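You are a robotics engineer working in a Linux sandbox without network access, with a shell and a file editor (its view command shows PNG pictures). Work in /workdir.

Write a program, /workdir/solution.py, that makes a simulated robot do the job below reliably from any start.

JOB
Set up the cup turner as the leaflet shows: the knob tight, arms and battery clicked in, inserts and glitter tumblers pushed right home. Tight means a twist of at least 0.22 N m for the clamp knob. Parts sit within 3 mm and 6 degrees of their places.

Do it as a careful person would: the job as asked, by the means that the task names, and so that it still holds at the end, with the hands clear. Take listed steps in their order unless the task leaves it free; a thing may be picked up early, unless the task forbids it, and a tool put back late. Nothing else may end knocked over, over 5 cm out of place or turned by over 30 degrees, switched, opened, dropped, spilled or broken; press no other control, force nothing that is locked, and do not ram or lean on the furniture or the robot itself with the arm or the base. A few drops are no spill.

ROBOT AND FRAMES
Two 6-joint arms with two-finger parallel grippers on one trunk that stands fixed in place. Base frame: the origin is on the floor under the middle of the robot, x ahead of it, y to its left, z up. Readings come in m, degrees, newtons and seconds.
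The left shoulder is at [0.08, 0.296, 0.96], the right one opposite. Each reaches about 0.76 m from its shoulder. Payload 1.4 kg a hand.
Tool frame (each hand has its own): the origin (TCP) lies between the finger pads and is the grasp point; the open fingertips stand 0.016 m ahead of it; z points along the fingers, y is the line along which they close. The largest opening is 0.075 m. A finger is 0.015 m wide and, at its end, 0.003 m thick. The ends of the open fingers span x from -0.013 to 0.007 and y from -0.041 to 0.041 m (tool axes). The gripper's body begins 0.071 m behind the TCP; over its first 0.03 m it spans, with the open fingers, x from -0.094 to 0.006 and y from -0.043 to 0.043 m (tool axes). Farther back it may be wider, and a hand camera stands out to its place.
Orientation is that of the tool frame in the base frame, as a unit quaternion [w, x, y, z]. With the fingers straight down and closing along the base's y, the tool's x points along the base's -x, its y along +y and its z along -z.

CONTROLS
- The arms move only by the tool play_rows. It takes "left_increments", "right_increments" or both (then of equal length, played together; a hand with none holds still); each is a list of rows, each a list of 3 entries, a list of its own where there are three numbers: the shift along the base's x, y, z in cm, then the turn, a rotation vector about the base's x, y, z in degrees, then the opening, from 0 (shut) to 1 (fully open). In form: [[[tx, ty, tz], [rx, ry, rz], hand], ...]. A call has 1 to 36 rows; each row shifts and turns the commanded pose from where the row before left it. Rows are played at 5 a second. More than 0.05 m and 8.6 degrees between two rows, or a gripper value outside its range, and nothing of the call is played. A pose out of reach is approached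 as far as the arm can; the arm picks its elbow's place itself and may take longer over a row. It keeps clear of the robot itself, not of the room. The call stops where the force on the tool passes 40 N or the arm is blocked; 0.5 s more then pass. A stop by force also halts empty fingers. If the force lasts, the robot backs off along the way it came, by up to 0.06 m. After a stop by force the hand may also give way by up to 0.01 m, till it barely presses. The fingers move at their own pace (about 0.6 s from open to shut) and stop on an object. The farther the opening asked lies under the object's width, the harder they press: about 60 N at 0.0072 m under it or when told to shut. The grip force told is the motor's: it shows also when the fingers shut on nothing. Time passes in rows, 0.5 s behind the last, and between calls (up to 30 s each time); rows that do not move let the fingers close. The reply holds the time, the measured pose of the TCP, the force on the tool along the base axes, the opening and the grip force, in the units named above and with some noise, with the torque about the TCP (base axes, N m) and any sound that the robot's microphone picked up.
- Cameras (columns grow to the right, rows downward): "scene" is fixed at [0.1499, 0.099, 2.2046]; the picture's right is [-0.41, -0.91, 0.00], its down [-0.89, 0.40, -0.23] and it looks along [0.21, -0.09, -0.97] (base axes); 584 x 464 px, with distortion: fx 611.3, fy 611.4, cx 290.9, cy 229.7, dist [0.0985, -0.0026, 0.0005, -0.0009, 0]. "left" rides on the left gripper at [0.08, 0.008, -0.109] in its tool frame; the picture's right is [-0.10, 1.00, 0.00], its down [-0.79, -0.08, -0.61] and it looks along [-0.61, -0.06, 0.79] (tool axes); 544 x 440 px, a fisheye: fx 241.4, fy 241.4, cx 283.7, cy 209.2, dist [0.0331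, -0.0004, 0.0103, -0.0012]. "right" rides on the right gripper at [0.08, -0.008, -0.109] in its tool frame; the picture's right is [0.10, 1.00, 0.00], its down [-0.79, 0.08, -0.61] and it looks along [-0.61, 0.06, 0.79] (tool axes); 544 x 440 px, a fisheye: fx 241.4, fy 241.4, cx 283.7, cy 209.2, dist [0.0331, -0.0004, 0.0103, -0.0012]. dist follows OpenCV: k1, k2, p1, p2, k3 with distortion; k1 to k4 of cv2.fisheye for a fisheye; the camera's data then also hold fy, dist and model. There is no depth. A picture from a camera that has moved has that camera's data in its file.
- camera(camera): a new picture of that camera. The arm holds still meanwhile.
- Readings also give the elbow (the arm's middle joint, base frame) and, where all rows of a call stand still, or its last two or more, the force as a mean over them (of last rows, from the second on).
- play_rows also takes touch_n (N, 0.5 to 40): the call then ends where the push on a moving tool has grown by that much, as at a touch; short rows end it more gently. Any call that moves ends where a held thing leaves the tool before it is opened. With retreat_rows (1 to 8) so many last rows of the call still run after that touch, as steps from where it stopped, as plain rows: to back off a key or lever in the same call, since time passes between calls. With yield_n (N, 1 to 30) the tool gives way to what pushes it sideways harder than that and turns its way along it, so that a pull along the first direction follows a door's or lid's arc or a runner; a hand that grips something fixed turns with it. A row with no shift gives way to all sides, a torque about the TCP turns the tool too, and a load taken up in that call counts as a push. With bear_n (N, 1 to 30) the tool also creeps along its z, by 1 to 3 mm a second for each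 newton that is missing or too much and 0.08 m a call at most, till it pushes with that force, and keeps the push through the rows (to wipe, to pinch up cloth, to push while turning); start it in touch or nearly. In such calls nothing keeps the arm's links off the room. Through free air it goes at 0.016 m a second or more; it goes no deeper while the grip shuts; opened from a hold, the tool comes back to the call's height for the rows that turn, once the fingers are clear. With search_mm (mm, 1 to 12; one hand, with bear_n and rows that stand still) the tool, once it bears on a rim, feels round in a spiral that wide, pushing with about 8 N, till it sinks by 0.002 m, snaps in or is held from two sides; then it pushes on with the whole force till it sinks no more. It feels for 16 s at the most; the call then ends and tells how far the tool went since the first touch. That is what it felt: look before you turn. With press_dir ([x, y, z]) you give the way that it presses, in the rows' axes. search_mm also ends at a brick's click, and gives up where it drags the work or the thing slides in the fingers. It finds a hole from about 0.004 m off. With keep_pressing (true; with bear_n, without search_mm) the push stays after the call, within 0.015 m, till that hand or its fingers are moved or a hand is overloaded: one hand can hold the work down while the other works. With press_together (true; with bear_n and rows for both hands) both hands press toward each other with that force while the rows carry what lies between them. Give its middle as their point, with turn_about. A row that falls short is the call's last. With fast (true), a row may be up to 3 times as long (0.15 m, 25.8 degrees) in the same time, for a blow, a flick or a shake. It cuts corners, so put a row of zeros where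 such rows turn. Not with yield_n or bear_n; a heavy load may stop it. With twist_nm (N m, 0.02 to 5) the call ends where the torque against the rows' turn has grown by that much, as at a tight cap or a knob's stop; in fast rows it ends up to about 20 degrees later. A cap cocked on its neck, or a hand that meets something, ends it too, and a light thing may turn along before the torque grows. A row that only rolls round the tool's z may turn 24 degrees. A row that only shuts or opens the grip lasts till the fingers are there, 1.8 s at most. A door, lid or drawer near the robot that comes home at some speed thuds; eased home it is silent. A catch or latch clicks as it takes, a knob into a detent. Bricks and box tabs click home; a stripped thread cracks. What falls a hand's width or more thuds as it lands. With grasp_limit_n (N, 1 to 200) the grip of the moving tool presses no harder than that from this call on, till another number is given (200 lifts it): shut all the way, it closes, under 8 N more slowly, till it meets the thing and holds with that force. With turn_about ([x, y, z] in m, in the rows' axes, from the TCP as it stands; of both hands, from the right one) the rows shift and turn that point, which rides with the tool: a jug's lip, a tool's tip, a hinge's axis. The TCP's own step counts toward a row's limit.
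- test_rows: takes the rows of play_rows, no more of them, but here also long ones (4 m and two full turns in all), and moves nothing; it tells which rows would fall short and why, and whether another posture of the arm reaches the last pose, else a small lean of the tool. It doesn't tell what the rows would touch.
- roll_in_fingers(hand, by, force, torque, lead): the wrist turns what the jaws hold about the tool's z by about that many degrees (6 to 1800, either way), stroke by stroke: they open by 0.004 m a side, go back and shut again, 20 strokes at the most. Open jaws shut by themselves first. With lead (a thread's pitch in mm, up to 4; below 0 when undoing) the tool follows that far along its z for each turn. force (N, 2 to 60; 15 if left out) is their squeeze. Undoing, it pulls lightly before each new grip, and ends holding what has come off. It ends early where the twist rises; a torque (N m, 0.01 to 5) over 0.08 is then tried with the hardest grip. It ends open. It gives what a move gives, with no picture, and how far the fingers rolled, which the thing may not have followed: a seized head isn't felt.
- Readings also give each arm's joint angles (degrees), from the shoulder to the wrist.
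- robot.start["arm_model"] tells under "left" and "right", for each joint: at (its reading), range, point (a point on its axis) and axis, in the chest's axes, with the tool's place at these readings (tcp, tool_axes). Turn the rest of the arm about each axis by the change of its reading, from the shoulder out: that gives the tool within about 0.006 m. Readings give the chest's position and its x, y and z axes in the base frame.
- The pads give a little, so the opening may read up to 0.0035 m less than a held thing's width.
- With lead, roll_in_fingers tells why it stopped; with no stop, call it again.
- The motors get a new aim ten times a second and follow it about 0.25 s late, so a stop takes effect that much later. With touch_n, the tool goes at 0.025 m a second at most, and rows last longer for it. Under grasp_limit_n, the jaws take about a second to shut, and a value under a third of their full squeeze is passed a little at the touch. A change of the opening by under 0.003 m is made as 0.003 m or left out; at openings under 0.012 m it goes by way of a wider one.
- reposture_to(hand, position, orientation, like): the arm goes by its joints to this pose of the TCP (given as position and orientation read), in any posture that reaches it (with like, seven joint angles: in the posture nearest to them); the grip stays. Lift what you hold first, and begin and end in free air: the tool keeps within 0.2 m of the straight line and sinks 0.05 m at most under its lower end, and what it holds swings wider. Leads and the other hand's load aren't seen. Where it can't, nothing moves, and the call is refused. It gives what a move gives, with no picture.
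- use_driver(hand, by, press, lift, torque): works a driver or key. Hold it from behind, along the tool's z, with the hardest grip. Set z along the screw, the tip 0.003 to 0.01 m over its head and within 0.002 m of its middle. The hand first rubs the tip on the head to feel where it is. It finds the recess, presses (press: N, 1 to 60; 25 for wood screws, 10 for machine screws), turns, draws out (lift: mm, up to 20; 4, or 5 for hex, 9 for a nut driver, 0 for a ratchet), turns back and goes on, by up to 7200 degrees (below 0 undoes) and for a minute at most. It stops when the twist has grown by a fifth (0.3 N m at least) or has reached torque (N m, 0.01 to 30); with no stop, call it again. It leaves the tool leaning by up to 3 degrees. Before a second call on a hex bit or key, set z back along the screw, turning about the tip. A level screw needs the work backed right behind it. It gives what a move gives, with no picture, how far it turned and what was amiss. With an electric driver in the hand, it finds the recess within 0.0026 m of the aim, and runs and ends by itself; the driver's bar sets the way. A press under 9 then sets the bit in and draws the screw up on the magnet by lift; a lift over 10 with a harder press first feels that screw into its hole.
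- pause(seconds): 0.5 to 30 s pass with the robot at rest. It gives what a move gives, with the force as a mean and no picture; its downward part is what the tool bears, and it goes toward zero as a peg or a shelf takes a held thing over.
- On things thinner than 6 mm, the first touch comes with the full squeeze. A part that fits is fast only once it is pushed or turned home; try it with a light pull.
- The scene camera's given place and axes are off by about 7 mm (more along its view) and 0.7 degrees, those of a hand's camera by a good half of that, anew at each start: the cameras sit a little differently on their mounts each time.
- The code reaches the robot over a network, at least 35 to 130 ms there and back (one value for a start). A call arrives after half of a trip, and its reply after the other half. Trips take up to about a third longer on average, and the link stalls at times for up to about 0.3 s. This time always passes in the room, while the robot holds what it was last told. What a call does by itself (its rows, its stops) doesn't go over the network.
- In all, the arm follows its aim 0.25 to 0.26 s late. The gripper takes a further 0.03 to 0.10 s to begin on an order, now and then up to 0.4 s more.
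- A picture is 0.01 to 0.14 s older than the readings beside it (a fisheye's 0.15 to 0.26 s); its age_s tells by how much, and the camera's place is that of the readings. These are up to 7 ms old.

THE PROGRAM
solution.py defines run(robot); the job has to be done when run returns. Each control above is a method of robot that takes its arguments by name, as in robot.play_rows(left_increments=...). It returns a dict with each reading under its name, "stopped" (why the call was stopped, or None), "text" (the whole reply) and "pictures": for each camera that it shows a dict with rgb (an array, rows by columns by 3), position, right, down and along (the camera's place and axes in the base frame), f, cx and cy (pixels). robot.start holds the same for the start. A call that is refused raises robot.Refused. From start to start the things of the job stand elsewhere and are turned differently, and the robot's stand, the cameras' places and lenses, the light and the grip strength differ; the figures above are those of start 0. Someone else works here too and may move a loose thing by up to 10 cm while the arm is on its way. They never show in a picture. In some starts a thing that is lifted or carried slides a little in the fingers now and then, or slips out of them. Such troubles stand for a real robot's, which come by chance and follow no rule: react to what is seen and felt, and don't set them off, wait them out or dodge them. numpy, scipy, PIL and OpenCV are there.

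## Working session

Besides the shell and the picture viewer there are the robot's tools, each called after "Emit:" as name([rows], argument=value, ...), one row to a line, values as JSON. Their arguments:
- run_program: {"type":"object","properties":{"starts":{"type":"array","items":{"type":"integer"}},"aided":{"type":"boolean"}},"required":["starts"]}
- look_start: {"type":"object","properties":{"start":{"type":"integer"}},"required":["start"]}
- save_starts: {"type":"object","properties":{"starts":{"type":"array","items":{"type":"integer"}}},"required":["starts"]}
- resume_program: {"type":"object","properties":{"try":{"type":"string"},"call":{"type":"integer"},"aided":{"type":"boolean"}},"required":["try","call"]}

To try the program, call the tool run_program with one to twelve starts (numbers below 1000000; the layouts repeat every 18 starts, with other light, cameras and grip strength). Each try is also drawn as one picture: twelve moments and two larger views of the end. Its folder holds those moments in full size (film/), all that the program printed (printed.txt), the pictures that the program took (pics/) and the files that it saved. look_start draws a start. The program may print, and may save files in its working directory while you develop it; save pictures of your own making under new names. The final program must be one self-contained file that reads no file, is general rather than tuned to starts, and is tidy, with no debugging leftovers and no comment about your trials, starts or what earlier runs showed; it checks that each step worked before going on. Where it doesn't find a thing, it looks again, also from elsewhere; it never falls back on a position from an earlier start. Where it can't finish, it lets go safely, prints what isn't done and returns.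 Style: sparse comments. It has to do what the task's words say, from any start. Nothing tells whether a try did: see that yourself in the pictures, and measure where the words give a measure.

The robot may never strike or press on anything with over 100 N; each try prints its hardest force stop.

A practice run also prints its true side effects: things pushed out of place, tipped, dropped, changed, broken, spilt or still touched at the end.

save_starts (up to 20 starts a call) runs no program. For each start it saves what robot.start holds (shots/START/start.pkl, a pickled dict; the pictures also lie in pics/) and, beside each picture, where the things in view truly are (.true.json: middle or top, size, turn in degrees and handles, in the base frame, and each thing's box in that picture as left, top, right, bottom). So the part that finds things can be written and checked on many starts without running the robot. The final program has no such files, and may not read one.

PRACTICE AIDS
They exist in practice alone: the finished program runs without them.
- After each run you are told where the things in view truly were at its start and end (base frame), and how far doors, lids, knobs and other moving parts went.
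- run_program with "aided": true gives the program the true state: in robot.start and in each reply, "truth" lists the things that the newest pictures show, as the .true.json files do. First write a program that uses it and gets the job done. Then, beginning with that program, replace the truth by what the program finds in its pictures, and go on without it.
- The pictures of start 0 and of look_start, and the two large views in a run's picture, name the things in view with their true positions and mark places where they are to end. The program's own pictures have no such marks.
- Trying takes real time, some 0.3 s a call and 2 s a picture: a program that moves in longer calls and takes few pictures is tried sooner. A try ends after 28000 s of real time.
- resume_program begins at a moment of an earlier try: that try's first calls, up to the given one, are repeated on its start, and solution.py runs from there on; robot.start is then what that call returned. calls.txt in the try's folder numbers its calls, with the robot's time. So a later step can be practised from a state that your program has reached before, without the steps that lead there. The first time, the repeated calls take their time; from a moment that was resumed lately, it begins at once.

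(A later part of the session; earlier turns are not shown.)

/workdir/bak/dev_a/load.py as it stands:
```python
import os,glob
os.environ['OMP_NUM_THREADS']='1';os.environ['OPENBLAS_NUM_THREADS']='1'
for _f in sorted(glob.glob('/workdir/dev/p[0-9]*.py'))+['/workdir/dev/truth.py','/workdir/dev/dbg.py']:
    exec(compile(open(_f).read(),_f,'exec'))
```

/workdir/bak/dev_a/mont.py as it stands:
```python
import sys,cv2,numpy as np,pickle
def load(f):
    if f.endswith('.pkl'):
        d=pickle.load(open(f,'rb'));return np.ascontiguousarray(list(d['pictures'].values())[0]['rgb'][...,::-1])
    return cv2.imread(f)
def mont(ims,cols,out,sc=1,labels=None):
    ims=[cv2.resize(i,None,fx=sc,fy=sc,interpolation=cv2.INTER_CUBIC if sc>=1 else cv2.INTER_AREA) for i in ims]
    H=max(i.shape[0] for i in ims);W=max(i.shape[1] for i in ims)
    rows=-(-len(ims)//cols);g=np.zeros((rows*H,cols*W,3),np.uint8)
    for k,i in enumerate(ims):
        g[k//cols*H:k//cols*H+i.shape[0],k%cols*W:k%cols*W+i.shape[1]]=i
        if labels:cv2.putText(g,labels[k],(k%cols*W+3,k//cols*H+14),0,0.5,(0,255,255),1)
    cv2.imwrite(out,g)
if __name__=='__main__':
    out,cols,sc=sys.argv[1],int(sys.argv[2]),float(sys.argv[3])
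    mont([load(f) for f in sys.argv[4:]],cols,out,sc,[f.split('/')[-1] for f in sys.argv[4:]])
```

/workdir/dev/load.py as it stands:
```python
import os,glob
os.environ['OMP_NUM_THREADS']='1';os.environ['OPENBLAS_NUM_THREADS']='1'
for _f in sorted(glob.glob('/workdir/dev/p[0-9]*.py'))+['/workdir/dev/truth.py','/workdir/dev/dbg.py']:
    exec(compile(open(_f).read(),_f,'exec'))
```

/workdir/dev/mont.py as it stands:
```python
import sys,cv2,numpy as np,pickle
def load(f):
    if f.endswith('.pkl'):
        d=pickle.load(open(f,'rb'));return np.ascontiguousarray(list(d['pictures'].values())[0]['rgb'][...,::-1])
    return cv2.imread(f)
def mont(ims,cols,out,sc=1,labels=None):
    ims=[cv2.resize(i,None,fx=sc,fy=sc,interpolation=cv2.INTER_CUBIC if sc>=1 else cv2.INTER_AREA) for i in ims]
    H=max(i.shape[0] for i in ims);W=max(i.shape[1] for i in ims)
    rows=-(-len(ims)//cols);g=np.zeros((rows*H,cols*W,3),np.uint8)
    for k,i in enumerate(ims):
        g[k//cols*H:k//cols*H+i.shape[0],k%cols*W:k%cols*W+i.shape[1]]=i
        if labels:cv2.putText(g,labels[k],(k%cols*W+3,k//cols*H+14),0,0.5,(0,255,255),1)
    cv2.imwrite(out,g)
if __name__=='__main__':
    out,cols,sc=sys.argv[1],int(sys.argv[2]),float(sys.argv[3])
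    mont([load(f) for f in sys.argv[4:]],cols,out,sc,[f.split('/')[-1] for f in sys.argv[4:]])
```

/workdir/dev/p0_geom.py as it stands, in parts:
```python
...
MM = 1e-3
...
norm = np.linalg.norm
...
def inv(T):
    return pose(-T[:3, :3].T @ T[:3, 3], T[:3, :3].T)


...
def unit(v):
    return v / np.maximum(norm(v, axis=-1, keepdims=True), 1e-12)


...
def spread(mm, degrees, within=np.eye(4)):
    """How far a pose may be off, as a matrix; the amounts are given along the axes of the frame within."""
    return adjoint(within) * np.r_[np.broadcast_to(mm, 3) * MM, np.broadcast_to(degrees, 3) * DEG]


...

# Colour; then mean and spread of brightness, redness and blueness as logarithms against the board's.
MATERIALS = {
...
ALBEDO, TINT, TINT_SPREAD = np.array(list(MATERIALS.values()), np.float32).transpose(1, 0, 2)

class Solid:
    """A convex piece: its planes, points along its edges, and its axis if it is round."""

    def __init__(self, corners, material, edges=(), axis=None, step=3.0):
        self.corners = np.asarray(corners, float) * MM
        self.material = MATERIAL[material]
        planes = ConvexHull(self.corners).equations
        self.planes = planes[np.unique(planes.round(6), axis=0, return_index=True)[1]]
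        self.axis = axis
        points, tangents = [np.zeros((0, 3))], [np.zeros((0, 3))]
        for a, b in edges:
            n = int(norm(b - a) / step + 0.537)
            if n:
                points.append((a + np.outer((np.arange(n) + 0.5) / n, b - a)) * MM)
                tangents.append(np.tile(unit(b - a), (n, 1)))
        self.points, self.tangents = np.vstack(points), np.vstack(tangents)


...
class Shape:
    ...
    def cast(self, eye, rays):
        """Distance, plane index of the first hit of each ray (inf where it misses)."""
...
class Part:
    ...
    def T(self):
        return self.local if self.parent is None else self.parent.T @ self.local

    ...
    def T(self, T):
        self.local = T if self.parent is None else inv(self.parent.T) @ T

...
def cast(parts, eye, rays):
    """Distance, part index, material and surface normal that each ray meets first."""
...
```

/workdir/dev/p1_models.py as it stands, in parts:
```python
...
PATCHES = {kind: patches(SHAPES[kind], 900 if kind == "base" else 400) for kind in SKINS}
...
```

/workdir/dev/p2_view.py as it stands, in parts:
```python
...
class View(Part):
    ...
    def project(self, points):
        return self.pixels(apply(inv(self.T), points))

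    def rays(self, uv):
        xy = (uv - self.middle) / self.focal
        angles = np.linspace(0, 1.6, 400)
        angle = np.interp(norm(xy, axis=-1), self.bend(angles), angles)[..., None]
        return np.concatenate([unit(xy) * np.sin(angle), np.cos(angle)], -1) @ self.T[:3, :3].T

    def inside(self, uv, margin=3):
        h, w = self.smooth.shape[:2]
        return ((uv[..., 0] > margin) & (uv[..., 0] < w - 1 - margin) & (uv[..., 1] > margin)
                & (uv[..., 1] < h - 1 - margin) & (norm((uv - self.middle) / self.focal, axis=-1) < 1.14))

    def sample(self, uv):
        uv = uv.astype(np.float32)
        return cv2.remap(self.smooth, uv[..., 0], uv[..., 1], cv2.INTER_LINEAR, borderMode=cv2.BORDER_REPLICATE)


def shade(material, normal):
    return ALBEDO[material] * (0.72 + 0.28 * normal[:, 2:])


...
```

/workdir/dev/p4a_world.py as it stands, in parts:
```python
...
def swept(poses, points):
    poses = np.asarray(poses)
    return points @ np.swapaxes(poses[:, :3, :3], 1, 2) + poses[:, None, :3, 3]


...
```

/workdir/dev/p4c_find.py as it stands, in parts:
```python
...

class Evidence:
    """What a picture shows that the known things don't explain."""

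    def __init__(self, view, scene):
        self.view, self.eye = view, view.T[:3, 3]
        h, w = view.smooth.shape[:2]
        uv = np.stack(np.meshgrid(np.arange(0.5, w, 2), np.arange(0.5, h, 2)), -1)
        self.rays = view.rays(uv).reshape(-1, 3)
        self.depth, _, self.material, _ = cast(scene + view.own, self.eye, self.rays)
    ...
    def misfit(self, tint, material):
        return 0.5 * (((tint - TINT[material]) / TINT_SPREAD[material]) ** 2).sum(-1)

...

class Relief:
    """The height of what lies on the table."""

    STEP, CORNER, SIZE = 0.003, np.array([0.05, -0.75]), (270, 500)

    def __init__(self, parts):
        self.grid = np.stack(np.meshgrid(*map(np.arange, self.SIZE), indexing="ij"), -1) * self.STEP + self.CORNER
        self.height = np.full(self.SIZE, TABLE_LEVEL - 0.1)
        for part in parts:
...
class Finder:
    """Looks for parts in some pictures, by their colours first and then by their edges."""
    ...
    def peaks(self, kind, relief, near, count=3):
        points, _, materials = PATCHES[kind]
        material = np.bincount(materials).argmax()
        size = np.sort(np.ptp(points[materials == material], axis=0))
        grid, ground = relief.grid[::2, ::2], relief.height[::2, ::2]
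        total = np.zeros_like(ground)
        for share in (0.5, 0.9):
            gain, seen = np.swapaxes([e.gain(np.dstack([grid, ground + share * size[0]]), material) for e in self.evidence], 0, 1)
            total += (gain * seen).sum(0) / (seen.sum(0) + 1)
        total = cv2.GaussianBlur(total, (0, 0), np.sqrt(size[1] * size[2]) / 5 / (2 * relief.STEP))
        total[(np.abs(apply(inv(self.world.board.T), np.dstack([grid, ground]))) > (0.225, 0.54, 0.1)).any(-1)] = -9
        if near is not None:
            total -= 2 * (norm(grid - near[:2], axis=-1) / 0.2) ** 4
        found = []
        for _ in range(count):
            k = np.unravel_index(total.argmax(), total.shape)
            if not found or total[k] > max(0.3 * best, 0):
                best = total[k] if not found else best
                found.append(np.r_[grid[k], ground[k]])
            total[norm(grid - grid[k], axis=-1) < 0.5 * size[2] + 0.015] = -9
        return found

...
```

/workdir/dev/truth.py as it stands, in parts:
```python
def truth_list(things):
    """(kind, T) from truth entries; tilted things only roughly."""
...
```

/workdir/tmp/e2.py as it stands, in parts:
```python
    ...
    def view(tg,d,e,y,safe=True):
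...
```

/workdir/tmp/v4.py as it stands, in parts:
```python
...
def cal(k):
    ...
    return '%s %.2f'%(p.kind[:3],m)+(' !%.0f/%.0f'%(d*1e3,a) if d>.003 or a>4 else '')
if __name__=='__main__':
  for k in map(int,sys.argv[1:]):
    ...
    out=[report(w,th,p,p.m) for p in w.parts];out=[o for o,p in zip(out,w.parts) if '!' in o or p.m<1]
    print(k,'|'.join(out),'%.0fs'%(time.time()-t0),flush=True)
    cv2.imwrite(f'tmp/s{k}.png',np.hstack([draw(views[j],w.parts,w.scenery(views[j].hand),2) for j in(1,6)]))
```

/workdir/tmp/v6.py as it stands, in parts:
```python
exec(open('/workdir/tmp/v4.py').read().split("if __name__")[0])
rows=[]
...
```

```bash
cd /workdir && cp -r dev bak/dev_b && python3 - <<'E'
s=open('dev/p0_geom.py').read()
i=s.index('# Colour; then mean');j=s.index('class Solid:')
s=s[:i]+'''# Brightness, redness and blueness of a top face (logarithms, against the board's colour), and how much they vary.
MATERIALS = {
    "none": ((0.0, 0.1, -0.1), (9, 9, 9)),
    "wood": ((-0.05, 0.23, -0.28), (0.15, 0.04, 0.05)),
    "plate": ((0.02, 0.22, -0.26), (0.15, 0.035, 0.05)),
    "board": ((0.0, 0.0, 0.0), (0.16, 0.025, 0.03)),
    "rest": ((-0.55, 0.25, -0.3), (0.3, 0.04, 0.06)),
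    "black": ((-1.1, 0.14, -0.08), (0.25, 0.04, 0.05)),
    "grey": ((0.02, 0.11, -0.06), (0.12, 0.025, 0.025)),
    "white": ((0.21, 0.13, -0.1), (0.13, 0.025, 0.025)),
    "metal": ((0.15, 0.18, -0.2), (0.25, 0.07, 0.11)),
    "alu": ((0.2, 0.135, -0.09), (0.17, 0.03, 0.03)),
    "pink": ((0.02, 0.43, 0.01), (0.17, 0.08, 0.035)),
    "green": ((-0.35, -0.54, -0.55), (0.16, 0.06, 0.06)),
    "bore": ((-1.1, -0.25, -0.42), (0.25, 0.25, 0.15)),
    "red": ((-1.2, 1.5, -0.04), (0.3, 0.3, 0.06)),
    "blue": ((-0.68, -0.32, 0.66), (0.25, 0.08, 0.13)),
    "orange": ((-0.35, 0.72, -0.72), (0.2, 0.12, 0.18)),
    "hand": ((-0.9, 0.14, -0.1), (0.4, 0.05, 0.05)),
}
MATERIAL = {name: i for i, name in enumerate(MATERIALS)}
TINT, TINT_SPREAD = np.array(list(MATERIALS.values()), np.float32).transpose(1, 0, 2)
TO_TINT = np.array([(1 / 3, 1, 0), (1 / 3, -1, -1), (1 / 3, 0, 1)], np.float32)
BOARD_COLOUR, FLARE = np.array((0.58, 0.69, 0.79), np.float32), 0.08


def tint_of(material, up):
    """The tint of a face whose normal points that much upwards, and its spread."""
    dim = (1 - np.clip(up, -0.2, 1))[..., None].astype(np.float32)
    return TINT[material] - dim * np.float32((0.9, 0.02, -0.02)), TINT_SPREAD[material] + dim * np.float32((0.17, 0.025, 0.025))


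'''+s[j:]
open('dev/p0_geom.py','w').write(s)
s=open('dev/p2_view.py').read()
s=s.replace("    return ALBEDO[material] * (0.72 + 0.28 * normal[:, 2:])","    return (BOARD_COLOUR + FLARE) * np.exp(tint_of(material, normal[:, 2])[0] @ np.linalg.inv(TO_TINT))")
open('dev/p2_view.py','w').write(s)
s=open('dev/p4c_find.py').read()
i=s.index('class Evidence:');j=s.index('class Relief:')
s=s[:i]+'''def misfit(tint, material, up):
    mean, sigma = tint_of(material, up)
    off = (tint - mean) / sigma
    off[..., 0] *= np.where(off[..., 0] < 0, 0.5, 1)  # it may lie in a shadow
    return 0.5 * (off ** 2).sum(-1)


class Evidence:
    """What a picture shows that the known things don't explain."""

    def __init__(self, view, scene):
        self.view, self.eye = view, view.T[:3, 3]
        h, w = view.smooth.shape[:2]
        uv = np.stack(np.meshgrid(np.arange(0.5, w, 2), np.arange(0.5, h, 2)), -1)
        self.rays, self.size = view.rays(uv).reshape(-1, 3), uv.shape[:2]
        self.depth, _, self.material, self.normal = cast(scene + view.own, self.eye, self.rays)
        self.depth[~view.inside(uv).ravel()] = 0
        board = view.sample(uv).reshape(-1, 3)[(self.material == MATERIAL["board"]) & (self.depth > 0)]
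        board = np.median(board, 0) if len(board) > 100 else BOARD_COLOUR
        self.tint = np.log((view.smooth + FLARE) / (board + FLARE)) @ TO_TINT
        self.explain()

    def explain(self):
        material, up = (a.reshape(self.size) for a in (self.material, self.normal[:, 2]))
        fits = [misfit(self.tint[::2, ::2], np.roll(material, d, axis), np.roll(up, d, axis)) for d in (-1, 1) for axis in (0, 1)]
        self.explained = np.minimum(np.min(fits, 0), 5)

    def add(self, part):
        depth, _, material, normal = cast([part], self.eye, self.rays)
        nearer = depth < self.depth
        self.depth[nearer], self.material[nearer], self.normal[nearer] = depth[nearer], material[nearer], normal[nearer]
        self.explain()

    def gain(self, points, materials, up):
        """How much better (-1 to 1) the picture is explained with such faces there, and where that is seen."""
        uv = np.rint(self.view.project(points) / 2).astype(int)
        u, v = (np.clip(uv[..., k], 0, self.size[1 - k] - 1) for k in (0, 1))
        seen = norm(points - self.eye, axis=-1) < self.depth.reshape(self.size)[v, u] + 4 * MM
        return np.clip((self.explained[v, u] - misfit(self.tint[2 * v, 2 * u], materials, up)) / 3, -1, 1), seen

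    def weigh(self, kind, poses):
        """For a part at each pose: the gain summed over its outline, and the size of that outline."""
        points, normals, materials = PATCHES[kind]
        points, normals = swept(poses, points), normals @ np.swapaxes(poses[:, :3, :3], 1, 2)
        pick = np.nonzero(np.einsum("ijk,ijk->ij", normals, self.eye - points) > 0)
        points, normals = points[pick], normals[pick]
        size = (normals * (self.eye - points)).sum(1) / norm(self.eye - points, axis=1) ** 3
        gain, seen = self.gain(points, materials[pick[1]], unit(normals)[:, 2])
        return [np.bincount(pick[0], size * seen * g, len(poses)) for g in (gain, 1)]


'''+s[j:]
s=s.replace('''            gain, seen = np.swapaxes([e.gain(np.dstack([grid, ground + share * size[0]]), material) for e in self.evidence], 0, 1)
            total += (gain * seen).sum(0) / (seen.sum(0) + 1)
''','''            points = np.dstack([grid, ground + share * size[0]])
            gain, seen = np.swapaxes([e.gain(points, material, np.array([[[0.2]], [[1.0]]])) for e in self.evidence], 0, 1)
            total += (gain.max(1) * seen[:, 0]).sum(0) / (seen[:, 0].sum(0) + 1)
''').replace('''        return np.clip((self.explained[v, u] - misfit(self.tint[2 * v, 2 * u], materials, up)) / 3, -1, 1), seen
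''','''        return np.clip((self.explained[v, u] - misfit(self.tint[2 * v, 2 * u], materials, up)) / 3, -1, 1) * seen, seen
''').replace('''            gain, seen = np.swapaxes([e.gain(points, material, np.array([[[0.2]], [[1.0]]])) for e in self.evidence], 0, 1)
            total += (gain.max(1) * seen[:, 0]).sum(0) / (seen[:, 0].sum(0) + 1)
''','''            gains, seen = zip(*(e.gain(points, material, np.array([[[0.2]], [[1.0]]])) for e in self.evidence))
            total += np.max(gains, 1).sum(0) / (np.sum(seen, 0) + 1)
''').replace("[np.bincount(pick[0], size * seen * g, len(poses)) for g in (gain, 1)]","[np.bincount(pick[0], size * g, len(poses)) for g in (gain, seen)]")
open('dev/p4c_find.py','w').write(s)
E
rm tmp/cal*.pkl; sed -i "s/print(k,'|'.join(out),/print(k,'q%.2f'%np.mean([v.quality for v in views]),'|'.join(out),/" tmp/v4.py
(python3 tmp/v4.py 108 113 115 117 119 122 > tmp/o1.txt 2>&1 &) ; timeout 560 python3 tmp/v4.py 111 114 116 118 121 125; sleep 5; cat tmp/o1.txt
```

```text
111 q0.65 res 0.73|res 0.66|bat 1.05 !3/3|kno 0.75 !1/16 63s
114 q0.59 res 0.59|res 0.58|bar 1.25 !2/14|kno 0.62 !2/9 55s
116 q0.49 bas 0.00 !864/0|res 0.40 !12/0|res 0.00 !870/0|pan 1.06 !3/3|pan 0.71 !6/13|mot 0.29 !158/164|mot 0.00 !918/90|bat 0.82|bar 0.71 !2/21|arm 0.57 !114/95|arm 0.61|kno 0.92 !324/5 40s
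118 q0.64 res 0.64|res 0.51 !14/0|bar 0.99 49s
121 q0.59 res 0.61 !22/0|res 0.53|pan 1.36 !3/1|pan 1.09 !4/2|bar 1.27 !2/6 61s
125 q0.66 res 0.57|res 0.50 !17/1|pan 1.29 !4/1|pan 1.26 !3/2 64s
108 q0.62 res 0.62|res 0.00 !920/2|pan 1.27 !3/3|pan 1.27 !3/1|mot 0.87|bat 0.39 !13/1|bar 1.58 !2/4|kno 1.07 !2/5 53s
113 q0.46 bas 0.00 !854/0|res 0.69|res 0.00 !874/0|pan 0.85 !4/2|mot 0.35 !135/175|mot 0.31 !146/91|bar 0.52 !108/13|arm 0.59 !366/172|arm 0.65|kno 0.80 !267/33 48s
115 q0.64 res 0.59|res 0.58|blu 1.29 !3/2|pan 1.35 !3/2|mot 0.97 43s
117 q0.63 res 0.63|res 0.00 !864/1|blu 1.25 !3/2|pan 1.29 !3/1|pan 1.28 !4/3|bat 0.86 49s
119 q0.61 res 0.76|res 0.50 !11/2|kno 1.07 !1/7 44s
122 q0.62 res 0.63|res 0.62|blu 1.32 !3/2|pan 1.31 !4/2|pan 0.61|kno 1.17 !3/20 56s
```

```bash
cd /workdir && cat > tmp/v7.py <<'E'
exec(open('/workdir/tmp/v4.py').read().split("if __name__")[0])
for k in(113,116):
    w,views,th=cal(k);tl=truth_list(th);B=[T for kk,T in tl if kk=='board'][0];C=w.board.T@inv(B);G=[C@T for kk,T in tl if kk=='base'][0]
    F=Finder(w,views);print(G[:3,3]*1e3,np.array(F.peaks('base',F.floor,None))*1e3,[round(v.quality,2) for v in views])
    o=[e.weigh('base',G[None]) for e in F.evidence];print(np.array([x[0][0]/(x[1][0]+1e-9) for x in o]))
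    e=F.evidence[1];cv2.imwrite('tmp/g%d.png'%(k%2),np.hstack([cv2.resize(e.explained*50,None,fx=2,fy=2)[::-1,::-1,None].repeat(3,2),e.view.smooth[::-1,::-1,::-1]*255]))
E
python3 tmp/v7.py; python3 dev/mont.py tmp/a.png 1 1 tmp/g0.png tmp/g1.png
```

```text
[412.04  26.82 748.  ] [[ 392.   36.  748.]
 [ 620. -450.  740.]
 [ 614.  504.  740.]] [np.float64(0.59), np.float64(0.63), np.float64(0.65), np.float64(0.7), np.float64(0.54), np.float64(0.61), np.float64(0.72), np.float64(0.71), np.float64(0.69), np.float64(0.52)]
[ 0.57  0.58  0.22  0.57  0.65  0.39  0.56 -0.03  0.49  0.41]
[427.6   68.05 748.  ] [[ 404.   84.  748.]
 [ 632. -396.  740.]
 [ 638.  534.  740.]] [np.float64(0.53), np.float64(0.61), np.float64(0.69), np.float64(0.72), np.float64(0.48), np.float64(0.58), np.float64(0.65), np.float64(0.73), np.float64(0.68), np.float64(0.55)]
[0.58 0.43 0.1  0.59 0.66 0.48 0.57 0.02 0.49 0.44][ WARN:0@2.846] global loadsave.cpp:1063 imwrite_ Unsupported depth image for selected encoder is fallbacked to CV_8U.
```

View /workdir/tmp/a.png

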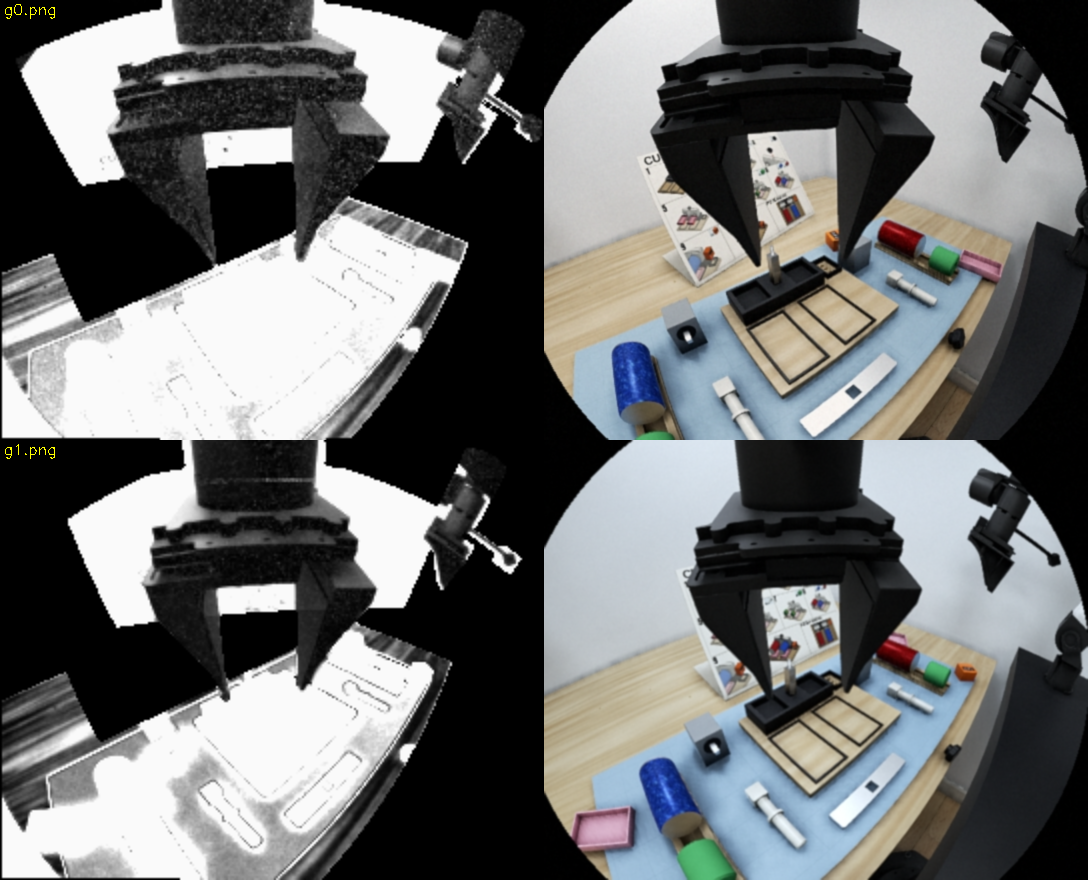

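```bash
cd /workdir && python3 - <<'E'
s=open('dev/p4c_find.py').read()
i=s.index('        board = view.sample(uv)');j=s.index('        self.explain()')
s=s[:i]+'''        self.tint = np.log((view.smooth + FLARE) / (BOARD_COLOUR + FLARE)) @ TO_TINT
        board = self.tint[::2, ::2].reshape(-1, 3)[(self.material == MATERIAL["board"]) & (self.depth > 0)]
        if len(board) > 100:
            blue = board[:, 2] - board[:, 1]
            white = np.median(board[(blue >= np.percentile(blue, 70)) & (blue <= np.percentile(blue, 90))], 0)
            off = misfit(board - white, MATERIAL["board"], np.ones(1))
            self.tint -= np.median(board[off <= max(off.min(), 4)], 0)
'''+s[j:]
open('dev/p4c_find.py','w').write(s)
E
(python3 tmp/v4.py 108 113 115 117 119 122 > tmp/o1.txt 2>&1 &) ; timeout 560 python3 tmp/v4.py 111 114 116 118 121 125; sleep 5; cat tmp/o1.txt
```

```text
111 q0.65 res 0.81|res 0.68|bat 1.10 !3/3|kno 0.57 !2/21 61s
114 q0.59 res 0.62|res 0.00 !875/1|kno 0.62 !2/8 49s
116 q0.65 res 0.66|res 0.66|pan 1.30 !3/2|bar 1.40 !1/7 68s
118 q0.64 res 0.65|res 0.58 53s
121 q0.58 res 0.63 !22/0|res 0.61|pan 1.13 !3/2 50s
125 q0.66 res 0.71|res 0.62|pan 1.34 !4/1|pan 1.27 !4/1|kno 1.07 !3/52 45s
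108 q0.63 res 0.62|res 0.39 !10/1|pan 1.29 !4/1|pan 1.29 !3/1|mot 0.94|bat 0.49 !6/19 59s
113 q0.66 res 0.81|res 0.75|pan 1.26 !3/2|kno 0.80 64s
115 q0.64 res 0.67|res 0.60|blu 1.21 !3/1|pan 1.37 !3/2 60s
117 q0.63 res 0.64|res 0.63|blu 1.23 !3/2|pan 1.32 !3/1|pan 1.29 !5/1|bat 0.86|kno 1.16 !1/7 70s
119 q0.62 res 0.75|res 0.61 48s
```

```bash
cd /workdir && cp -r dev bak/dev_c
for f in e6 e8 e9 e14; do echo "=== $f"; cat tmp/$f.py; done; cat tmp/dry.py
```

```text
=== e6

def run(robot):
    w=aided_world(robot);L,R=w.hands;base=w.base;job=Job(w)
    for h,sg in ((L,1),(R,-1)):
        w.park(w.other(h))
        for p,yaw,tilt in [((0.30,0.2,0.97),-20,15),((0.36,0.22,0.92),20,25),((0.36,0.1,0.95),-40,20)]:
            w.travel(h,tool((p[0],p[1]*sg+0.03,p[2]),yaw*sg,tilt));w.look(h)
    for seat in job.seats[:4]:
        part=nearest(w,seat);move=job.fetch(part,seat);h=move.hand
        same=inv(seat.pose(base))@move.place.T;same[:3,3]=0
        def off():
            o=job.offset(h,seat,same);LOG('OFF',P6(o));return o[2,3]*1e3
        if seat.kind=='motor':
            job.corner_in(h,seat,same,np.array([49.6,46,62]))
        else:
            job.line_up(h,seat,pose((seat.engaged+0.0015)*EZ)@same);off()
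            checkpoint(job,seat.kind,side=h.side,same=same)
            if seat.kind=='knob':break
            h.step(-0.005*EZ,speed=0.003)
            if off()>seat.engaged*1e3-1.8:
                h.play([h.aim],bear_n=8,search_mm=3,press_dir=[0,0,-1])
        h.step(-(off()+2)*MM*EZ,speed=0.004);off();h.relax()
        job.release(h,move.gaps[1],base);seat.part=part;part.local=seat.local@same;part.slack=spread(1,1.5);w.look(h,base,part)
        TRUTH(w,seat.kind)
=== e8

def run(robot):
    job,x=restore(robot,'/workdir/runs/011_start15/ck_147.pkl');w=job.world;L,R=w.hands;base=w.base;h=L;same=x['same'];seat=job.seats[3];part=h.held
    def off():
        o=inv(seat.pose(base))@h.T;LOG('OFF',P6(o),'yaw %.1f'%heading(-h.T[:3,0]),w.link.last['left_torque']);return o[2,3]*1e3
    h.step(-0.011*EZ,speed=0.003);off();TRUTH(w,'knob')
    G=part.local;c=seat.pose(base)@same;part.attach(base);h.held=None;z=5.5
    def arc(a,b,z):
        n=int(abs(a-b)/6)+1
        return [c@shift(z=z)@turn(EZ,t)@inv(G) for t in np.linspace(a,b,n+1)[1:]]
    h.go(*arc(0,-60,z),speed=0.02)
    for k in range(24):
        h.opening=0.043/.075;h.go(*arc(-60,-60,z)*2,*arc(-60,60,z),speed=0.02);h.jaws(0);z=max(z-.3,0)
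        r=h.go(*arc(60,-60,z),speed=0.02,twist_nm=0.2);off()
        if k%3==2 or r['stopped']:TRUTH(w,'knob')
        if r['stopped']:break
    LOG([t for t in w.link.truth if 'knob' in t['name']])
    part.local=seat.local@turn(EZ,heading(h.T[:3,1])+60);seat.part=part
    checkpoint(job,'knob stop',c=c,G=G,z=z)
    for k in range(14):
        P=pose(c[:3,3]);h.play([P@turn(EZ,-2)@inv(P)@h.aim],rest=2);off()
        if k%3==1:TRUTH(w,'knob')
    h.relax();h.jaws(0.042);h.step(0.04*EZ)
=== e9

def run(robot):
    job,x=restore(robot,'/workdir/runs/013_start15/ck_210.pkl');w=job.world;L,R=w.hands;base=w.base;_n[0]=232
    w.link.last=robot.start;L.update();L.aim=L.read;L.opening=1.0
    w.travel(L,tool((0.40,0.1,0.92),0,20));base.slack=resting(base.T,2,2);w.look(L,base)
    for p in w.parts:
        if p.kind in('pan','battery') and p.T[1,3]<0:p.T=w.lodgings(p.kind,p.T)[-1]
    for seat in job.seats[4:7]:
        part=nearest(w,seat)
        move=job.fetch(part,seat);h=move.hand
        same=inv(seat.pose(base))@move.place.T;same[:3,3]=0
        def off(k=2):
            o=job.offset(h,seat,same);LOG('OFF',P6(o));return o[k,3]*1e3
        if seat.kind=='pan':
            job.line_up(h,seat,pose((seat.engaged+0.002)*EZ)@same);off()
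            h.step(-(off()+2)*MM*EZ,speed=0.003);off()
            h.relax()
        else:
            job.line_up(h,seat,pose(-(seat.engaged+0.003)*EX)@same);off()
            checkpoint(job,seat.kind,side=h.side,same=same,move=(move.grasp,move.gaps))
            way=seat.direction(base)
            h.step(way*0.003,speed=0.003);off()
            h.step(way*0.003,speed=0.003);d=off(0);TRUTH(w,'turner arm')
            if d<-16:
                h.play([h.aim],bear_n=6,search_mm=3,press_dir=way.tolist());off();TRUTH(w,'turner arm')
            for k in range(12):
                h.step(way*0.003,speed=0.003);off();TRUTH(w,'turner arm')
                if abs(h.force@way)>22:break
            checkpoint(job,'pushed',side=h.side,same=same,move=(move.grasp,move.gaps))
            break
        job.release(h,move.gaps[1],base);seat.part=part;part.local=seat.local@same;part.slack=spread(1,1.5);w.look(h,base,part)
        TRUTH(w,seat.kind)
=== e14

def brace_on(w,helper,T,force=24):
    helper.opening=TIPS/FULL_WIDTH;w.travel(helper,moved(T,0.02*EZ));helper.creep(T,-EZ,(15,10,6))
    b=Push(helper,-EZ,apply(helper.T,(0,0,0.016)))
    b.play(0.007,0);
    for f in(8,force):
        b.depth=(helper.T[:3,3]-b.origin)@b.way;b.force=f;b.play(b.depth,f)
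    return b
def slide(h,way,part,far,name,w,limit=4.5,step=0.006):
    p=Push(h,way,part.T[:3,3]);out=[]
    while p.force<limit and p.depth<far:
        p.advance(0.003 if p.depth<0.012 else step);out.append('%.1f/%.1f'%(p.depth*1e3,p.force))
    LOG('SLIDE',way.round(),*out);TRUTH(w,name);p.ease(back=0.001)
def run(robot):
    job,x=restore(robot,'/workdir/runs/013_start15/ck_210.pkl');w=job.world;L,R=w.hands;base=w.base;_n[0]=232
    for a,b in zip(job.seats,seats()):a.local,a.engaged=b.local,b.engaged
    w.link.last=robot.start;L.update();L.aim=L.read;L.opening=1.0
    w.travel(L,tool((0.40,0.1,0.92),0,20));base.slack=resting(base.T,2,2);w.look(L,base)
    for p in w.parts:
        if p.kind in('pan','battery') and p.T[1,3]<0:p.T=w.lodgings(p.kind,p.T)[-1]
    for seat,name in zip(job.seats[7::2],('turner arm','insert','tumbler')):
        part=nearest(w,seat)
        move=job.fetch(part,seat);h=move.hand
        same=inv(seat.pose(base))@move.place.T;same[:3,3]=0
        way=seat.direction(base)
        job.line_up(h,seat,pose(-(seat.engaged+0.002)*EX)@same);LOG('OFF',P6(job.offset(h,seat,same)))
        slide(h,way,part,seat.engaged+0.01,name,w)
        if seat.kind!='arm':
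            slide(h,-way,part,0.012,name,w,5.5);slide(h,way,part,0.03,name,w)
        job.release(h,move.gaps[1],base);seat.part=part;part.slack=spread((3,1,1),1.5);w.look(h,base,part)
        LOG('PART',P6(part.local));TRUTH(w,name)
        left=max(seat.local[0,3]-part.local[0,3],0)
        tail=apply(part.T,(part.shape.corners[:,0].min(),0,0))+(0.014*EZ if seat.kind=='insert' else 0)
        pusher,P,H=plan_press(w,part,tail,left);helper=w.other(pusher)
        LOG('PRESS',pusher.side,describe(P),describe(H),apply(inv(base.T),H[:3,3])*1e3)
        w.park(h);b=brace_on(w,helper,H,28)
        pusher.opening=TIPS/FULL_WIDTH;w.travel(pusher,moved(P,-0.016*way));w.look(pusher,base,part)
        tail2=apply(part.T,(part.shape.corners[:,0].min(),0,0))+(0.014*EZ if seat.kind=='insert' else 0);P=moved(P,tail2-tail)
        pusher.creep(P,way,(11,7,4));p=Push(pusher,way,apply(pusher.T,(0,0,0.016)));o0=helper.T;out=[]
        for k in range(50):
            r=p.advance(0.006,b);out.append('%.1f/%.1f/%.0f'%(p.depth*1e3,p.force,-pusher.force@way))
            if p.force>(22 if seat.kind=='arm' else 29) or p.depth>left+0.03 or 'heard' in r:break
        LOG('PUSH',*out,'held',(helper.T-o0)[:3,3]*1e3)
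        TRUTH(w,name);p.ease(b,0.014);b.ease();helper.step(0.04*EZ);pusher.step(0.03*EZ-0.01*way)
        part.local=pose((seat.local[0,3],*part.local[1:3,3]),part.local[:3,:3]);part.slack=spread((3,1,1),1.5);base.slack=resting(base.T,3,2)
        w.look(pusher,base,part);LOG('PART',P6(part.local));TRUTH(w,name);w.park(helper)
        if seat.kind!='arm':
            w.park(pusher);h.opening=1.0;G=part.T@move.grasp;w.travel(h,moved(G,0.05*EZ));w.look(h,base,part);h.creep(part.T@move.grasp,-EZ,(30,15,6,2,0));h.jaws(0)
            slide(h,-way,part,0.012,name,w,5.5);slide(h,way,part,0.03,name,w);h.jaws(0.072);h.step(0.05*EZ)
    seat=job.seats[-1];part=nearest(w,seat);move=job.fetch(part,seat);h=move.hand;same=np.eye(4);LOG(describe(move.place.T@move.grasp),P6(move.grasp))
    job.corner_in(h,seat,same,np.array([44,30,42]));TRUTH(w,'battery')
    p=Push(h,-EZ,part.T[:3,3])
    for k in range(20):
        r=p.advance(0.0015);LOG('OFF',P6(job.offset(h,seat,same)),'force %.1f'%p.force)
        if k%3==2:TRUTH(w,'battery')
        if p.force>25:break
    p.ease();job.release(h,move.gaps[1],base);part.slack=spread(2,2);w.look(h,base,part);LOG('PART',P6(part.local));TRUTH(w,'battery')
def describe(T):
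    z=T[:3,2];return 't%d/y%d'%(np.degrees(np.arccos(-z[2])),heading(-T[:3,0]))
exec(open('/workdir/dev/load.py').read())
bx,by,byaw=map(float,sys.argv[1:4]);ids=list(map(int,sys.argv[4:])) or range(18)
pl=None
for i in ids:
    w=fake_world(i);t0=time.time()
    if pl is None:pl=Planner(w)
    pl.world=w
    w.base.T=w.board.T@shift(bx,by)@turn(EZ,byaw);out=[]
    for seat in seats():
        c=[p for p in w.parts if p.kind==seat.kind and p.parent is None]
        part=min(c,key=lambda p:-(inv(w.board.T)@p.T)[1,3]*np.sign(seat.local[1,3]))
        try:
            pl.next_move(part,seat.places(w.base));cost,mv=pl.last
            out.append('%s %s %s %.0f'%(seat.kind[:3],''.join(m.hand.side[0] for m in mv),describe(mv[-1].place.T@mv[-1].grasp),cost-5*len(mv)))
        except Trouble:out.append(seat.kind.upper()+' FAIL')
        part.parent=w.base;part.local=seat.local
    print(i,w.board.T[:2,3].round(2),'|'.join(out),'%.0fs'%(time.time()-t0),flush=True)
```

```bash
cd /workdir && ls runs | tr '\n' ' '; python3 dev/show.py runs/013_start15 140 240 2 | grep -v "^TRUTH" | cut -c1-200 | tail -48
```

```text
002_start9 003_start0 004_start15 004_start2 005_start12 005_start17 005_start2 005_start8 006_start2 007_start11 008_start11 009_start15 010_start1 010_start21 011_start15 012_start15 013_start15 014_start15 015_start15 016_start15 017_start15 018_start15 019_start1 019_start15 020_start15 021_start15 022_start15 023_start15 024_start15 025_start15 026_start15 027_start108 027_start111 027_start113 027_start114 027_start115 027_start116 027_start117 027_start118 027_start119 027_start121 027_start122 027_start125  #198 t330 play l 1 [494.8 64.2 876.3] F [-4.4 3.8 -0.5] M [-0.17, -0.15, -0.01] w32.2 g57
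 #199 t335 play l 18 {'twist_nm': 0.2} [493.2 70.5 875.5] F [-8.7 3.6 -0.5] M [0.2, -0.32, 0.01] w32.2 g56
OFF [2.2 5.5 14.3|117.9 117.3 -18.2] yaw -89.0 [0.2, -0.32, 0.01]
 #201 t339 play l 18 [495.5 65.4 876.3] F [ 9.3 -4.8 0.8] M [0.04, 0.04, -0.08] w43.1 g0
 #202 t341 play l 1 [495.4 65.3 875.8] F [ 6.8 -3.9 1.3] M [0.23, 0.38, -0.02] w32.2 g56
 #203 t345 play l 18 {'twist_nm': 0.2} [493. 69.6 874.8] F [-7.1 2.8 0.2] M [0.07, -0.36, 0.05] w31.9 g56
OFF [2.1 4.5 13.5|118.2 117.3 -18.6] yaw -89.2 [0.07, -0.36, 0.05]
 #204 t350 play l 18 [494.5 65.4 876.2] F [-7.6 5.9 -1. ] M [-0.09, -0.02, -0.02] w43.1 g0
 #205 t352 play l 1 [494.8 64.8 874.7] F [-4.3 3.7 0.5] M [-0.14, -0.13, -0.02] w32.2 g57
 #206 t356 play l 18 {'twist_nm': 0.2} [493.2 71. 873.9] F [-10.3 3.9 -0.1] M [0.13, -0.22, 0.09] w31.6 g57
OFF [2.3 5.9 12.7|118.2 117.1 -18.4] yaw -89.3 [0.13, -0.22, 0.09]
 #207 t360 play l 18 [493.9 65. 875.9] F [ 6. -4.6 1.4] M [0.05, 0.07, 0.02] w42.6 g0
 #208 t362 play l 1 [494.2 65.1 875.5] F [ 4.5 -2.9 1.5] M [0.21, 0.29, 0.01] w31.4 g56
 #209 t368 play l 18 {'twist_nm': 0.2} [493.5 70.9 874.9] F [ 5.3 -2.3 1.8] M [-0.08, -0.46, -0.1] w28.8 g57 stopped in row 17 (left hand): the torque grew by the amount asked
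OFF [1.9 6.4 13.7|105.7 127.2 -16.1] yaw -78.3 [-0.08, -0.46, -0.1]
[{'name': 'clamp knob', 'centre': [0.495, 0.067, 0.862], 'size': [0.034, 0.029, 0.021], 'yaw': 103.0, 'tilt': 0, 'foot_top_z': [0.852, 0.873]}]
CHECKPOINT 210 knob stop
 #211 t369 play l 3 [493.2 70.2 874.6] F [-3.3 1.2 -0.2] M [-0.1, -0.54, 0.14] w28.8 g56
OFF [1.6 5.7 13.4|106.2 126.8 -16.3] yaw -78.7 [-0.1, -0.54, 0.14]
 #212 t370 play l 3 [493.3 70.2 874.8] F [-7.2 2.4 0.3] M [-0.1, -0.49, 0.2] w28.8 g56
OFF [1.8 5.6 13.6|108.0 125.5 -16.4] yaw -80.2 [-0.1, -0.49, 0.2]
 #214 t372 play l 3 [493.7 70.7 874.8] F [-7.2 2.8 0. ] M [-0.05, -0.48, 0.18] w28.8 g56
OFF [2.4 6.0 13.6|110.5 123.8 -16.8] yaw -82.3 [-0.05, -0.48, 0.18]
 #215 t373 play l 3 [493.8 70.9 874.8] F [-7.4 2.6 -0.2] M [-0.15, -0.5, 0.2] w28.8 g57
OFF [2.6 6.1 13.6|112.8 122.0 -17.1] yaw -84.2 [-0.15, -0.5, 0.2]
 #216 t374 play l 3 [493.5 71.6 874.8] F [-3.5 0.7 0.6] M [0.01, -0.49, 0.24] w28.8 g56
OFF [2.4 6.7 13.6|114.7 120.1 -17.2] yaw -86.1 [0.01, -0.49, 0.24]
 #218 t375 play l 3 [493.6 71.7 875. ] F [ 0.6 -1.2 0.1] M [0.15, -0.52, 0.18] w28.8 g56
OFF [2.6 6.7 13.8|117.0 118.4 -17.7] yaw -88.1 [0.15, -0.52, 0.18]
 #219 t376 play l 3 [493.4 71.7 874.9] F [-7.2 2.3 0.1] M [-0.03, -0.43, 0.21] w28.8 g56
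OFF [2.5 6.6 13.7|118.9 116.6 -17.9] yaw -89.9 [-0.03, -0.43, 0.21]
 #220 t378 play l 3 [493.9 71.6 875.2] F [ 3.8 -2. 2.6] M [-0.09, -0.54, 0.26] w28.8 g56
OFF [3.1 6.3 13.9|121.3 114.8 -18.4] yaw -91.9 [-0.09, -0.54, 0.26]
 #222 t379 play l 3 [494.5 71.5 875. ] F [-8. 2.4 0.1] M [-0.1, -0.51, 0.3] w28.8 g56
OFF [3.9 6.1 13.7|123.4 113.1 -18.8] yaw -93.7 [-0.1, -0.51, 0.3]
 #223 t380 play l 3 [494.4 71.6 875.1] F [-7.4 1.7 0.7] M [-0.12, -0.47, 0.3] w28.8 g56
OFF [3.9 6.1 13.8|125.3 111.1 -19.3] yaw -95.6 [-0.12, -0.47, 0.3]
 #224 t381 play l 3 [493.5 71.2 874.9] F [ 3.2 -2.5 1.7] M [0.25, 0.16, 0.26] w28.8 g57
OFF [3.0 5.6 13.6|127.2 109.0 -19.4] yaw -97.5 [0.25, 0.16, 0.26]
 #226 t382 play l 3 [493.6 71.5 874.9] F [ 5.8 -3.8 1.4] M [0.21, 0.23, 0.3] w28.8 g56
OFF [3.2 5.8 13.6|128.5 107.6 -19.6] yaw -98.9 [0.21, 0.23, 0.3]
 #227 t384 play l 3 [493.9 71.5 874.7] F [-6.8 2.4 0.4] M [-0.19, -0.48, 0.36] w28.8 g56
OFF [3.6 5.6 13.4|130.9 105.3 -20.1] yaw -101.0 [-0.19, -0.48, 0.36]
 #228 t385 play l 3 [494.1 71.4 874.9] F [-7.4 2.3 0.5] M [-0.08, -0.44, 0.39] w28.8 g56
OFF [3.9 5.4 13.5|132.7 103.3 -20.4] yaw -102.9 [-0.08, -0.44, 0.39]
 #230 t386 play l 3 [493.4 70.6 874.5] F [-13.4 7.6 0.2] M [-0.56, -0.53, -0.09] w28.8 g56
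 #231 t387 play l 1 [493.3 70.9 874. ] F [ 3.8 -2.3 1.6] M [0.0, 0.04, -0.04] w41.7 g0
 #232 t389 play l 6 [493.6 71.2 914.4] F [-3.9 1. -1.3] M [-0.06, -0.01, -0.01] w41.7 g0
```

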